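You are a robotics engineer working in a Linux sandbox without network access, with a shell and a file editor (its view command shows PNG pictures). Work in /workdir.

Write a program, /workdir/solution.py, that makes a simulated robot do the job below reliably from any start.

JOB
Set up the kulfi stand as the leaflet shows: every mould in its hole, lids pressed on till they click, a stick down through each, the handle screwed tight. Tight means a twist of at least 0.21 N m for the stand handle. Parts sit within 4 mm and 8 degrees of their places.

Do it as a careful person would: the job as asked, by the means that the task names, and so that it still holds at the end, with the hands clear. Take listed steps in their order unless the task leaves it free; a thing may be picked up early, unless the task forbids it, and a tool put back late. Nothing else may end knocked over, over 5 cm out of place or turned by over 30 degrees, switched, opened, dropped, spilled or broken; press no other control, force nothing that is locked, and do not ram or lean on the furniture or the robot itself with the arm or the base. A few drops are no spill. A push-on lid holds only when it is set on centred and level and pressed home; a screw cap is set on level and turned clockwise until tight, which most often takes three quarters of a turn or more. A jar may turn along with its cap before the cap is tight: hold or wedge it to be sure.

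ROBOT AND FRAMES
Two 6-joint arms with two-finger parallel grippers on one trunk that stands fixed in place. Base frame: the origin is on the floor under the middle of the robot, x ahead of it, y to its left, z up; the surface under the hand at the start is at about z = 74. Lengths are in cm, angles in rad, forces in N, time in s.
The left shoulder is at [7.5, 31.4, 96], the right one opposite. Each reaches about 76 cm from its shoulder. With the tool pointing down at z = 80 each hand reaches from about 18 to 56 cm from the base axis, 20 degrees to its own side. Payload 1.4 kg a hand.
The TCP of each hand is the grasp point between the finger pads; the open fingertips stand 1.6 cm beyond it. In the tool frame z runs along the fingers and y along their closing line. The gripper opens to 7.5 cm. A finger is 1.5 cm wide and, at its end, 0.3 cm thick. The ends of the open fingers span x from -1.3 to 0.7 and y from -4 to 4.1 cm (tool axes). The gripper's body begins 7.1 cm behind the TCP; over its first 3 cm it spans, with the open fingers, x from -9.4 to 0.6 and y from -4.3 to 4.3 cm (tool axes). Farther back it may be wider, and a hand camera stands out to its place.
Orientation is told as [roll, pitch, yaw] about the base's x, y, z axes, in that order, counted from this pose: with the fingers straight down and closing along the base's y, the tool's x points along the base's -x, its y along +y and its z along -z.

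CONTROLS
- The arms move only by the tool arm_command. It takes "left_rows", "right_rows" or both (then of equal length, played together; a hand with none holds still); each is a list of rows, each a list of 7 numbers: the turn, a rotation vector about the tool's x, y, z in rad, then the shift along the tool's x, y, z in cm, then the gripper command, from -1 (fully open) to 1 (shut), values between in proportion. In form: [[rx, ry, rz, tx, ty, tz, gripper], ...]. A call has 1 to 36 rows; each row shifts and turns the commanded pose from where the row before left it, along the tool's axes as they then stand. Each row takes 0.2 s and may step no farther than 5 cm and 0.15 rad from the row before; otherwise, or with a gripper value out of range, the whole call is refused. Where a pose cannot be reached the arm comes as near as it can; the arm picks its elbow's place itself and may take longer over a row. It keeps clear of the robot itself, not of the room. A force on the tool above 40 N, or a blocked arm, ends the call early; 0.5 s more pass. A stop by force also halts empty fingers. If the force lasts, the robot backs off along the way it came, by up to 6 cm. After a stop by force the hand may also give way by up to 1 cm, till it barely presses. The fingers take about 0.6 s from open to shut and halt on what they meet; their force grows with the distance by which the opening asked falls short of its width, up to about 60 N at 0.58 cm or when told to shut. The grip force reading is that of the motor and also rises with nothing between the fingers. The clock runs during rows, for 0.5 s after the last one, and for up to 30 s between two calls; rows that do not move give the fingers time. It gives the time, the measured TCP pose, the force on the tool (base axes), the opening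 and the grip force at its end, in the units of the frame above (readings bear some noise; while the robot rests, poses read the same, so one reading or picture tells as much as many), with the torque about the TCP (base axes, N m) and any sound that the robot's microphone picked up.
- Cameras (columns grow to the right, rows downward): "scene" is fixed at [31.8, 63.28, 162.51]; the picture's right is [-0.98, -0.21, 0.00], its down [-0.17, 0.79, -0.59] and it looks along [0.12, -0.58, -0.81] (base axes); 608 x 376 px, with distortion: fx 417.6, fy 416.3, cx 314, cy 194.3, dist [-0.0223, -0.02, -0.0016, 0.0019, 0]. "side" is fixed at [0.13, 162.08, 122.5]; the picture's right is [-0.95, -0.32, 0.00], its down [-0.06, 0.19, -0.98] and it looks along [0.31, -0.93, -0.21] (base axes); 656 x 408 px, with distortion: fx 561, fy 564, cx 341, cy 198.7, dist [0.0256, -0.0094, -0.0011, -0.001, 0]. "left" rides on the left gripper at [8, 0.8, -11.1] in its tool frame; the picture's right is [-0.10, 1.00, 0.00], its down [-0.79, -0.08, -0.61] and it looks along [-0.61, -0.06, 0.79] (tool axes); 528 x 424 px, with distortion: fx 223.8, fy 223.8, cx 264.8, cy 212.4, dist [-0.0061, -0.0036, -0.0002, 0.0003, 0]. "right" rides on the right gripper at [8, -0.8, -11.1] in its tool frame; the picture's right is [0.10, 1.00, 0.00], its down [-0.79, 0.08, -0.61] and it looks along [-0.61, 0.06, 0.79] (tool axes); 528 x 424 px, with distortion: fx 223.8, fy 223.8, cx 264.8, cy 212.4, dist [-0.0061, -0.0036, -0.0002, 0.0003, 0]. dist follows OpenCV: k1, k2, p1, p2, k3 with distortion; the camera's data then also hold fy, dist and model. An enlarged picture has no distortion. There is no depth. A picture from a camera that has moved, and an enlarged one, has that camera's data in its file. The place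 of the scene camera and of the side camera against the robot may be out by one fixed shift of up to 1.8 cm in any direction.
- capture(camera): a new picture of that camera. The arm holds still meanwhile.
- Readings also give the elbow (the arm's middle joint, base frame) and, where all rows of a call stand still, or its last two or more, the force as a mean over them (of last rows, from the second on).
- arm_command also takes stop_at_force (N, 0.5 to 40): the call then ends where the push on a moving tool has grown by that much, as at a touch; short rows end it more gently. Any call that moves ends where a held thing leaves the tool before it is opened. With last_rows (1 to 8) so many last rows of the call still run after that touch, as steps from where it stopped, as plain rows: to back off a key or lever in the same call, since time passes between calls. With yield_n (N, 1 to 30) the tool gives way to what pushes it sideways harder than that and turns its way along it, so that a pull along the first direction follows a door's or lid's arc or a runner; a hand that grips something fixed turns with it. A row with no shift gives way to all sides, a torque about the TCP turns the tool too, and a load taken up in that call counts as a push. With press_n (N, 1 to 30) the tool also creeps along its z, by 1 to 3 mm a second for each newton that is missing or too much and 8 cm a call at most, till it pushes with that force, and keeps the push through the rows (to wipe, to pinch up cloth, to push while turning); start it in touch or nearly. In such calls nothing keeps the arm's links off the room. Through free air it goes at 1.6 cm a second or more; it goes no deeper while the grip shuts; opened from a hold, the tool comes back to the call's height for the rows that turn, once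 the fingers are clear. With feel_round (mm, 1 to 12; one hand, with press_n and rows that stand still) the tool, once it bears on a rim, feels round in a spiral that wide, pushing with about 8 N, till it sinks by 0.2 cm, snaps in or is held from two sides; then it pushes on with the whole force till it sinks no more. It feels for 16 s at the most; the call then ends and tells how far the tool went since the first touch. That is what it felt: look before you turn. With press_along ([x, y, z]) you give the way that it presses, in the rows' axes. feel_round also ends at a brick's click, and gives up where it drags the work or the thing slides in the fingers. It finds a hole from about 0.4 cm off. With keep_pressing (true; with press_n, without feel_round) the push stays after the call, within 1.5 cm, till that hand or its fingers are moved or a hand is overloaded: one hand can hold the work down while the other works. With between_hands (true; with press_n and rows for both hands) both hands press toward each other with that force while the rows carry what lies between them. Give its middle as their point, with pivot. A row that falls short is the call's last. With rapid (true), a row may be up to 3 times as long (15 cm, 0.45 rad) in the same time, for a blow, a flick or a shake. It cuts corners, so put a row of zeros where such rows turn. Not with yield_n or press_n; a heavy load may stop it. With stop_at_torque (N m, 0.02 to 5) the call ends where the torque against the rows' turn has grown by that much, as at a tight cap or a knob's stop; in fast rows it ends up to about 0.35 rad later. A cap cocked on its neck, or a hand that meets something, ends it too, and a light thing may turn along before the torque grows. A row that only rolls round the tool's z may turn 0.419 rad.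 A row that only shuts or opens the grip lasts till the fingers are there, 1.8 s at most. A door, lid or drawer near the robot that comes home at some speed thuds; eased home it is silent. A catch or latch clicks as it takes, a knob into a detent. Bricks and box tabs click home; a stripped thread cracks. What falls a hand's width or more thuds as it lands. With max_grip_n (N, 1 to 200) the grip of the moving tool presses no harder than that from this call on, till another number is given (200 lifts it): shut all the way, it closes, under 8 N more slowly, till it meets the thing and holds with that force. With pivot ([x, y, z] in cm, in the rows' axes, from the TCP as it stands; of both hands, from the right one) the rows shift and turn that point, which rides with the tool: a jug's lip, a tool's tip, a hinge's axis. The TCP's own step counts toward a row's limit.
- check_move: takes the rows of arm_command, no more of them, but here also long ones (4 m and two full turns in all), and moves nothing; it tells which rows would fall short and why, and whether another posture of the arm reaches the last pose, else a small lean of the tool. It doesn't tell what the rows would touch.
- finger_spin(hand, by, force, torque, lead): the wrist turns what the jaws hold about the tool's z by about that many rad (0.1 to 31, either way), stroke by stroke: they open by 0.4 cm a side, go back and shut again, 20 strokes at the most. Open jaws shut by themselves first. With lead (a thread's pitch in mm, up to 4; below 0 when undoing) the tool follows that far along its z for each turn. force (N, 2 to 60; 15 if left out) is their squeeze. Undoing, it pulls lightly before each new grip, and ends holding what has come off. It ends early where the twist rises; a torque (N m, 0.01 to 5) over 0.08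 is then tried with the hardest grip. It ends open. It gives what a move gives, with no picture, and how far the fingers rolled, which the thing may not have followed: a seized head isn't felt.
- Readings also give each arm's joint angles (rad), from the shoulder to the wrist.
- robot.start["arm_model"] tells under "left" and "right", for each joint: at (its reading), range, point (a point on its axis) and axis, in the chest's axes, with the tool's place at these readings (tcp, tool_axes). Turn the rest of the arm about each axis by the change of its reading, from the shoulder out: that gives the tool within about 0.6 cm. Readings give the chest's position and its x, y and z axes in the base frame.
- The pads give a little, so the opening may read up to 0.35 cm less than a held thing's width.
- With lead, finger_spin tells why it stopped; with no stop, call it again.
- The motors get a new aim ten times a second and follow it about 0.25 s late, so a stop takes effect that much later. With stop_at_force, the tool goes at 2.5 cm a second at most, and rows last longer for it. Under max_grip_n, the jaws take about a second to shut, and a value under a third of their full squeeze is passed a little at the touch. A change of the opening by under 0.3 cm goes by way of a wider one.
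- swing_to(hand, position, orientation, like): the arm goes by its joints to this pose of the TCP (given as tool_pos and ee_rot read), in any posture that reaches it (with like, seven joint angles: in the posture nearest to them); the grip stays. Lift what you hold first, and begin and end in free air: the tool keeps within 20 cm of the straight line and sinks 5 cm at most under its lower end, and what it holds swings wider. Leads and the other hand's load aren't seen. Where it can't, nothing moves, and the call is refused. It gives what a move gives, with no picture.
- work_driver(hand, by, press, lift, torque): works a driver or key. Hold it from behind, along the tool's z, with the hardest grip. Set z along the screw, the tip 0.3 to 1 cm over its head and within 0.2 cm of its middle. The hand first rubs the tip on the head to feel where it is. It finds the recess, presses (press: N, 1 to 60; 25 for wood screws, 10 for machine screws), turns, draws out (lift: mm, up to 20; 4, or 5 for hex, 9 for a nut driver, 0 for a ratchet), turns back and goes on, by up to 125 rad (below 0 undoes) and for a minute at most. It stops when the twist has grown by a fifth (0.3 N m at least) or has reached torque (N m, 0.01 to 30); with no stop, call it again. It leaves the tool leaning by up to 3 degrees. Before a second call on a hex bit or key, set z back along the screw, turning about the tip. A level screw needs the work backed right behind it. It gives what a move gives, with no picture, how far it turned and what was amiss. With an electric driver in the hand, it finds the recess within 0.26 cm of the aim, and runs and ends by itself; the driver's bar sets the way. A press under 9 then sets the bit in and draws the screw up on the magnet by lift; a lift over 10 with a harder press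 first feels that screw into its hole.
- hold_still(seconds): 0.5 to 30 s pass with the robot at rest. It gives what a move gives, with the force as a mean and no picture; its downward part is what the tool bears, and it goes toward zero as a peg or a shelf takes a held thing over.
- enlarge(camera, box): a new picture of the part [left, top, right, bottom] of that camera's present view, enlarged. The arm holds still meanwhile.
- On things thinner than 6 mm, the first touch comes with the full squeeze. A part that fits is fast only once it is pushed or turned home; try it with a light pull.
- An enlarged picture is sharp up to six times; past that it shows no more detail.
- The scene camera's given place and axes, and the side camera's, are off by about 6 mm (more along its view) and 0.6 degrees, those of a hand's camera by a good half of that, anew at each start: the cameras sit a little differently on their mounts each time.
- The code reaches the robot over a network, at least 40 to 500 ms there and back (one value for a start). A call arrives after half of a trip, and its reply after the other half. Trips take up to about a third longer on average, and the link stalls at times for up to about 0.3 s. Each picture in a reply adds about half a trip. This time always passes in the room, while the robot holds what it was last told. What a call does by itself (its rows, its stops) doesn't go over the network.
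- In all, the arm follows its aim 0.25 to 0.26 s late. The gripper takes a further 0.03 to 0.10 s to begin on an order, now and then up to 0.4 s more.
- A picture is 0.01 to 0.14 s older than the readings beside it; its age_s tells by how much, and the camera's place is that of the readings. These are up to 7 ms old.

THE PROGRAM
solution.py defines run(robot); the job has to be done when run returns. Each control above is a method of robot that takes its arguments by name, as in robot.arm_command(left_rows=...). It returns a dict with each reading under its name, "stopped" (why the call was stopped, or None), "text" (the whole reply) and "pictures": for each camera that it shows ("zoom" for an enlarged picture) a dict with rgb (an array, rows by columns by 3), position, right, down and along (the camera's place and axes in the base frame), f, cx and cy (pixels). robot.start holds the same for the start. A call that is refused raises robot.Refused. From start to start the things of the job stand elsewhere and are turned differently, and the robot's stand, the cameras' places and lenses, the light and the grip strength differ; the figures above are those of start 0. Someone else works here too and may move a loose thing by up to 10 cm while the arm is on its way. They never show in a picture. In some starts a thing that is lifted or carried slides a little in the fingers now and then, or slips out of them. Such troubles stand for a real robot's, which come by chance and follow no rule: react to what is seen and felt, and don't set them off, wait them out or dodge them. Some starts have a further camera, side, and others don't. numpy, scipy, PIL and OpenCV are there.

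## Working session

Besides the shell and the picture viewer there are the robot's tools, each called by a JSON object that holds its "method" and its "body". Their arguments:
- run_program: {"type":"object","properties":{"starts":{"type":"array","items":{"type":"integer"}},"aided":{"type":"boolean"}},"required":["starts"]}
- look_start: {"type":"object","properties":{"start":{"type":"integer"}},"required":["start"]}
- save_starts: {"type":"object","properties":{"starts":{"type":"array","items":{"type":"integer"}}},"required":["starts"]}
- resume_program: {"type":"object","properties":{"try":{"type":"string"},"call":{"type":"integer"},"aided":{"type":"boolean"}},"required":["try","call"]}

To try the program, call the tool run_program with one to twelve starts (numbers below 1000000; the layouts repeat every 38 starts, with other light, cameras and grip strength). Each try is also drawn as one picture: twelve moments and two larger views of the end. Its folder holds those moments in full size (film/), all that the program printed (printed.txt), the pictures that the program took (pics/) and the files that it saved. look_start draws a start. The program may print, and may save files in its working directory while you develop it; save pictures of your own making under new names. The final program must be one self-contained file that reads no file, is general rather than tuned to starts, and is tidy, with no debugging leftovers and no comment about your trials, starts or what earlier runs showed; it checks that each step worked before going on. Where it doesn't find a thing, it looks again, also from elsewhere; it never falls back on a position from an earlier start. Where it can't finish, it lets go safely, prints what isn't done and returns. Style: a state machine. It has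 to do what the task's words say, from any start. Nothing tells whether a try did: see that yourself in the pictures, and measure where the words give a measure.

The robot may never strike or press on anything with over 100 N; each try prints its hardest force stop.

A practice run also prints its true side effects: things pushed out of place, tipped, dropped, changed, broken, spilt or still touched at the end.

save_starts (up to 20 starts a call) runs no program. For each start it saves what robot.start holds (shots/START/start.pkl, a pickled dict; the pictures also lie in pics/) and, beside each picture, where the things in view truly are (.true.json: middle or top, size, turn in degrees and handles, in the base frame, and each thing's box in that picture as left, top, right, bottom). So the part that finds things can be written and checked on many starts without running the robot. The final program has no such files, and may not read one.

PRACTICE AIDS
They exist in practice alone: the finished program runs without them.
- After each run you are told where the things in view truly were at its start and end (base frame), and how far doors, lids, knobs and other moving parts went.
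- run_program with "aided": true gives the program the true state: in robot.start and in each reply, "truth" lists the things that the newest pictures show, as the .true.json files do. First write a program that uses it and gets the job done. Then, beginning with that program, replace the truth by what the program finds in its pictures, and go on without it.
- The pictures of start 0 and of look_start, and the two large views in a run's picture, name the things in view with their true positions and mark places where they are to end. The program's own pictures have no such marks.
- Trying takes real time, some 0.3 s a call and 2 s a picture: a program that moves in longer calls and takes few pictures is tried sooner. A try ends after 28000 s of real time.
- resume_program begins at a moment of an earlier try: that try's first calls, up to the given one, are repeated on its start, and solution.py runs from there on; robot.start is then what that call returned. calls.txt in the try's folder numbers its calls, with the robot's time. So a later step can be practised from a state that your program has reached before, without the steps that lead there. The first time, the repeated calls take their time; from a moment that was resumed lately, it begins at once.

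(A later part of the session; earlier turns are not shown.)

View /workdir/runs/027_start52/film.png

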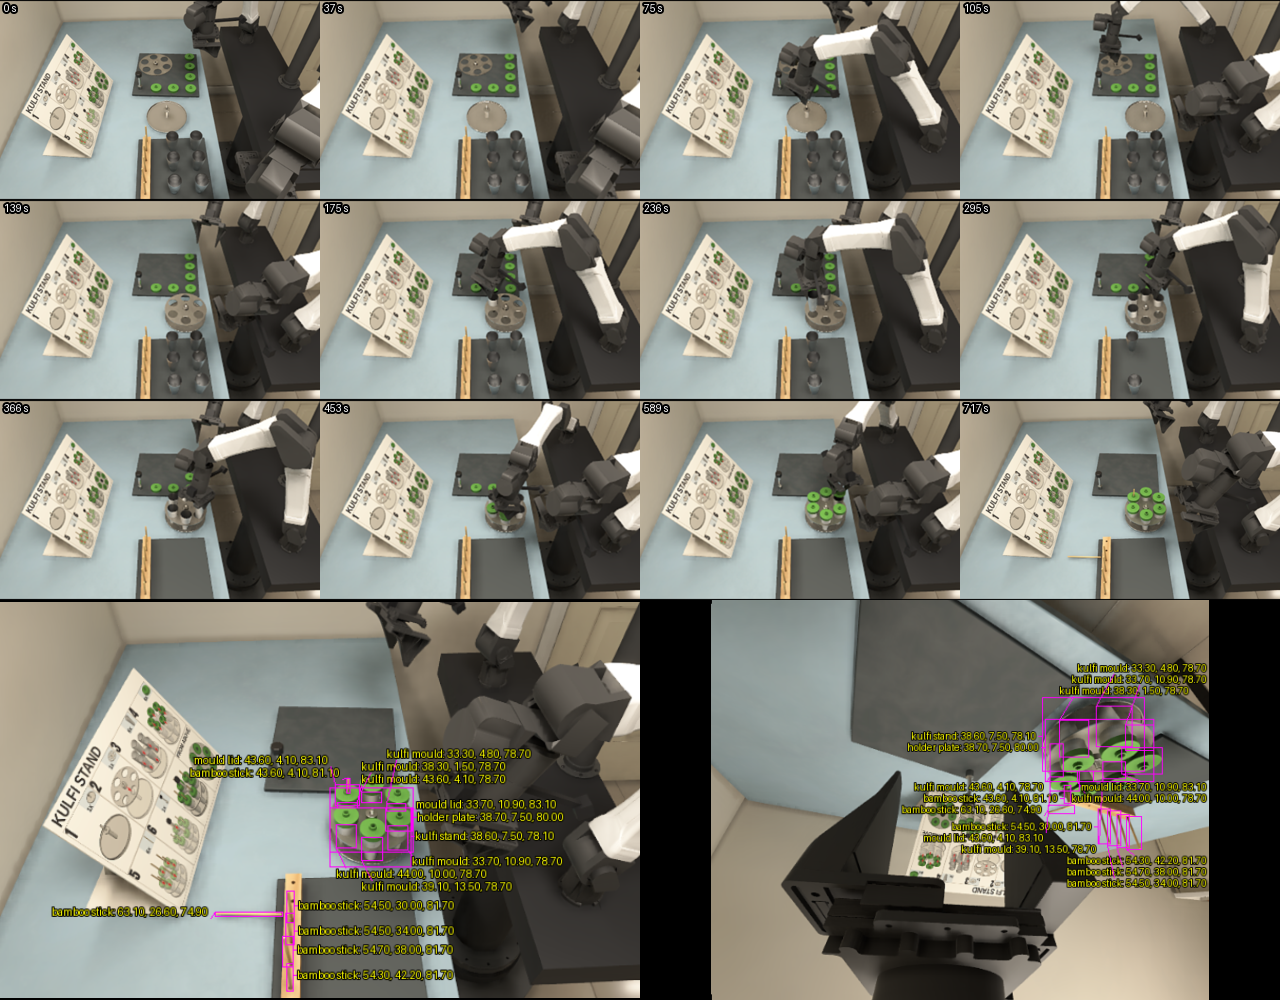

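View /workdir/runs/027_start47/film.png

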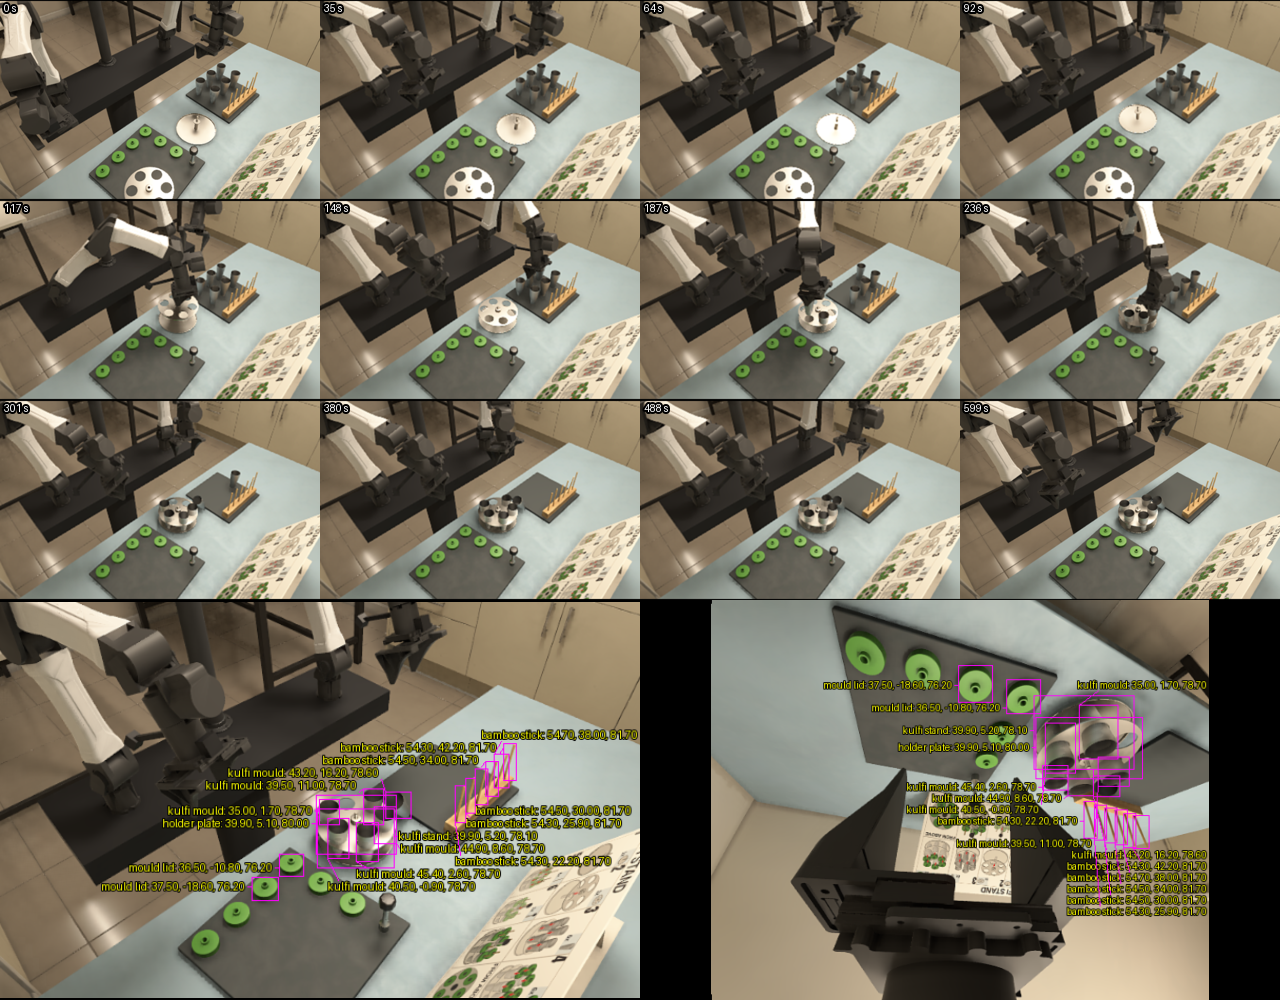

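View /workdir/runs/027_start48/film.png

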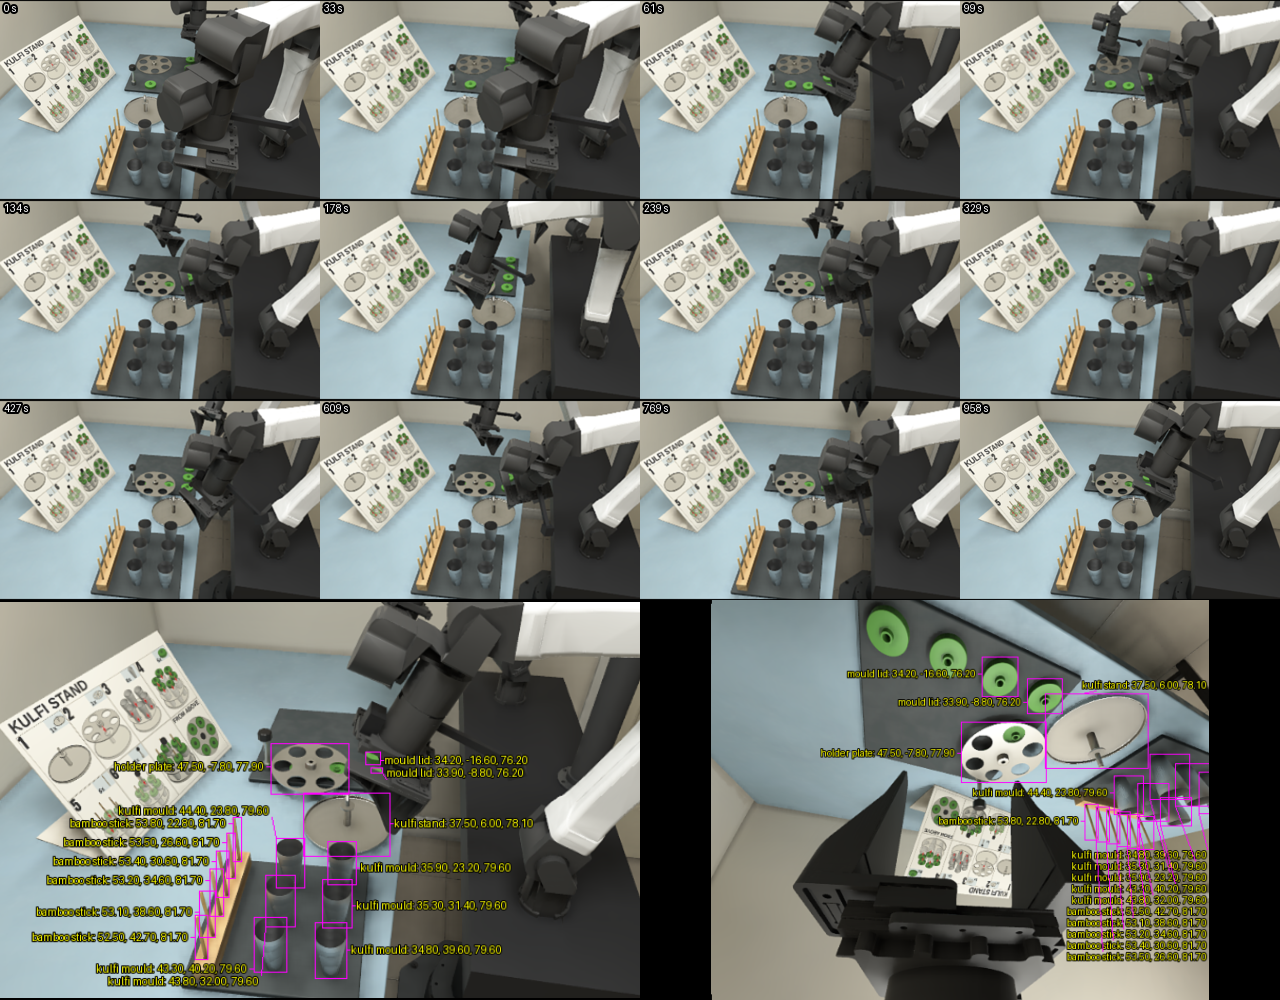

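```bash
cd /workdir; ls runs/027_start47/pics | grep png | tail -32 | tr '\n' ' '; ls runs/027_start47/film; cat dev/mont.py | head -20; cat dev/replay.py
```

```text
224_left.png 229_right.png 230_left.png 236_right.png 237_left.png 239_right.png 240_left.png 243_right.png 244_left.png 249_right.png 250_left.png 253_right.png 254_left.png 256_right.png 257_left.png 260_right.png 261_left.png 263_right.png 264_left.png 270_right.png 271_left.png 276_right.png 277_left.png 280_right.png 281_left.png 283_right.png 284_left.png 290_right.png 291_left.png 294_zoom.png 300_right.png 301_left.png 00_0s.png
01_35s.png
02_64s.png
03_92s.png
04_117s.png
05_148s.png
06_187s.png
07_236s.png
08_301s.png
09_380s.png
10_488s.png
11_599s.png
import sys,glob
from PIL import Image,ImageDraw
def mont(fs,out,cols=3,scale=1):
    ims=[Image.open(f) if isinstance(f,str) else Image.fromarray(f) for f in fs]
    if scale!=1: ims=[i.resize((int(i.width*scale),int(i.height*scale)),Image.LANCZOS) for i in ims]
    w=max(i.width for i in ims);h=max(i.height for i in ims)
    im=Image.new('RGB',(w*cols,h*((len(ims)+cols-1)//cols)))
    for k,i in enumerate(ims):
        im.paste(i,((k%cols)*w,(k//cols)*h))
        if isinstance(fs[k],str): ImageDraw.Draw(im).text(((k%cols)*w+3,(k//cols)*h+3),fs[k].split('/')[-1],fill=(255,255,0))
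    im.save(out)
if __name__=='__main__': mont(sys.argv[3:],sys.argv[1],int(sys.argv[2]))
import sys,glob,pickle,time,os
import numpy as np
from PIL import Image
def load_calls(d):
    f=open(d+'/calls.pkl','rb'); C=[]
    while True:
        try: C.append(pickle.load(f))
        except EOFError: break
    pics=sorted([p for p in glob.glob(d+'/pics/*.png') if not os.path.basename(p).startswith('000_')],key=lambda p:int(os.path.basename(p).split('_')[0])); i=0
    for name,k,r in C[1:]:
        for c,p in r.get('pictures',{}).items():
            p['file']=pics[i] if i<len(pics) else None; i+=1
    return C
def with_rgb(r):
    for p in r.get('pictures',{}).values():
        if 'rgb' not in p: p['rgb']=np.array(Image.open(p['file']).convert('RGB'))
    return r
class Loose:
    """replays by pictures"""
    class Refused(Exception): pass
    def __init__(s,d): s.C=load_calls(d); s.start=s.C[0][2]; s.i=1
    def nxt(s):
        j=s.i
        while j<len(s.C) and s.C[j][0] not in('capture','enlarge'): j+=1
        return j
    def arm_command(s,**k):
        j=s.nxt()-1
        while s.C[j][0] in('capture','enlarge'): j-=1
        return s.C[j][2]
    def capture(s,**k):
        j=s.nxt(); s.i=j+1; return with_rgb(s.C[j][2])
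    enlarge=capture
def source(*extra):
    return ''.join(open(f).read() for f in sorted(glob.glob('/workdir/src/[a-z]_*.py')))+''.join('\n'+open('/workdir/dev/'+e).read() for e in extra)
```

```bash
cd /workdir; P=runs/027_start47/pics; python dev/mont.py /tmp/m.png 3 $P/229_right.png $P/230_left.png $P/236_right.png $P/237_left.png $P/240_left.png $P/244_left.png
```

```text
(no output)
```

View /tmp/m.png

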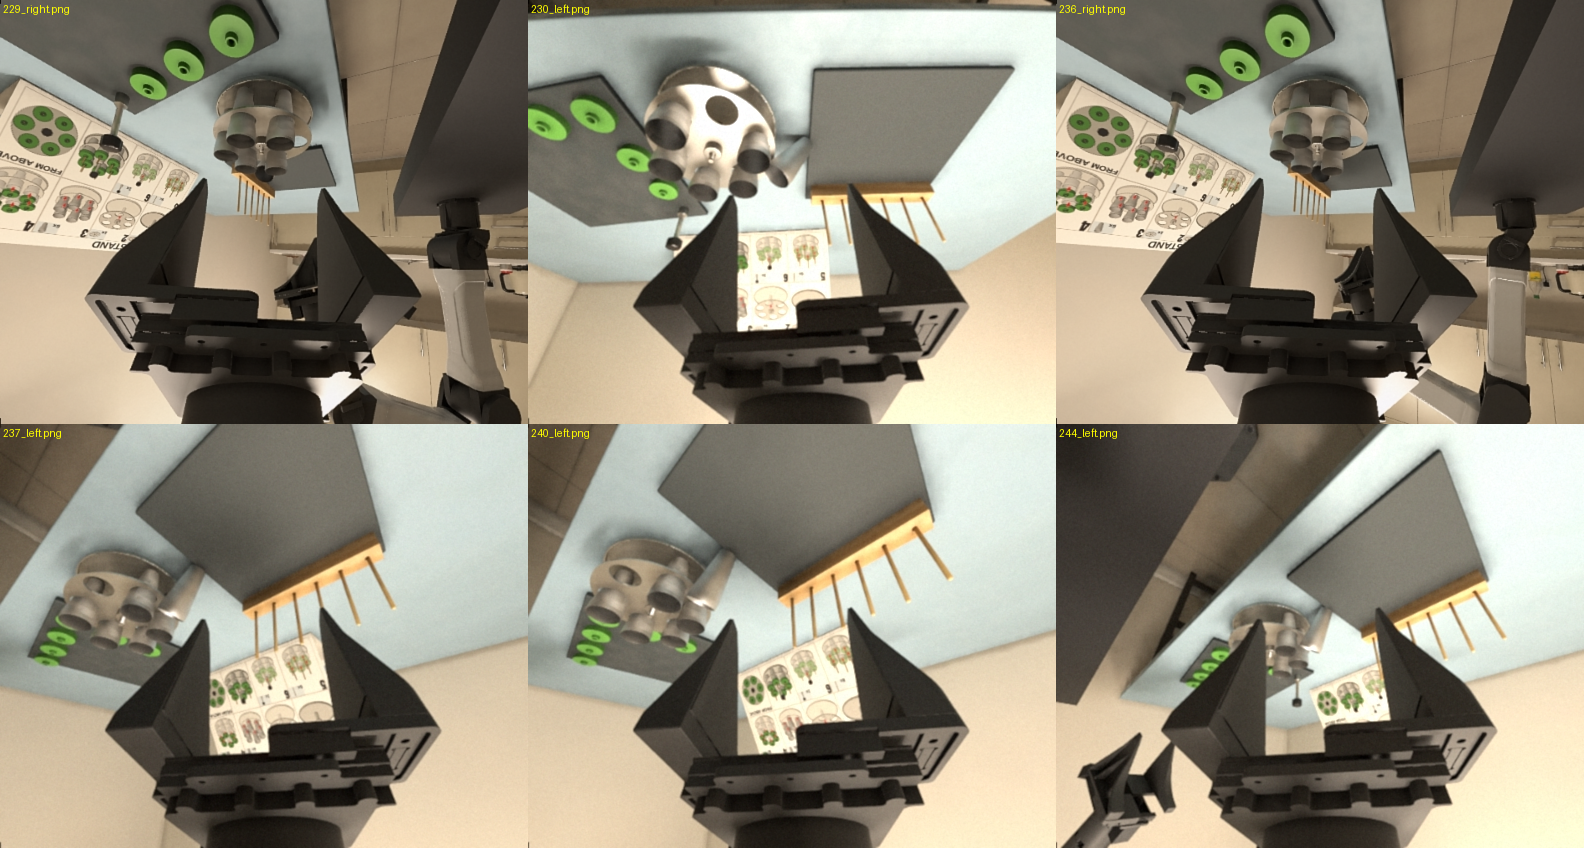

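```bash
cd /workdir; cat dev/sub.py; for r in 024 025 026; do cat runs/${r}_start*/log.txt | awk '/STATE/{s=$NF} /choose (stand|plate|mould|lid|stick|handle)/{k=$4} / stance /{print k, s, $NF}' ; done | python -c "
import sys,collections,numpy as np
D=collections.defaultdict(list)
for l in sys.stdin:
    try: k,s,v=l.split(); D[k,s].append(float(v))
    except: pass
for k,v in D.items(): print(k,len(v),np.percentile(v,[0,2,10,50]).round(2))"; grep -h " stance " runs/025_start21/log.txt | head -3
```

```text
def sub(f,a,b):
    f='/workdir/src/'+f if '/' not in f else f
    s=open(f).read(); assert s.count(a)==1,(f,a,s.count(a)); open(f,'w').write(s.replace(a,b))
def between(f,a,b,new):
    f='/workdir/src/'+f; s=open(f).read(); i=s.index(a); j=s.index(b,i) if b else len(s); open(f,'w').write(s[:i]+new+s[j:])
('stand', 'pick') 37 [4.63 4.79 4.98 7.86]
('plate', 'pick') 39 [0.99 0.99 1.   9.81]
('plate', 'aim') 43 [5.72 5.79 6.02 6.26]
('mould', 'pick') 171 [0.47 1.07 1.77 2.46]
('mould', 'aim') 170 [0.36 0.42 0.46 1.53]
('lid', 'pick') 165 [-4.87  0.4   0.68  1.4 ]
('lid', 'aim') 164 [0.15 0.33 0.47 1.04]
('stick', 'pick') 142 [1.17 1.19 1.3  1.65]
('stick', 'aim') 154 [1.5  1.55 1.77 1.84]
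('handle', 'pick') 30 [5.4  5.4  5.46 8.53]
('handle', 'aim') 38 [2.39 2.4  2.48 2.58]grep: runs/025_start21/log.txt: No such file or directory
```

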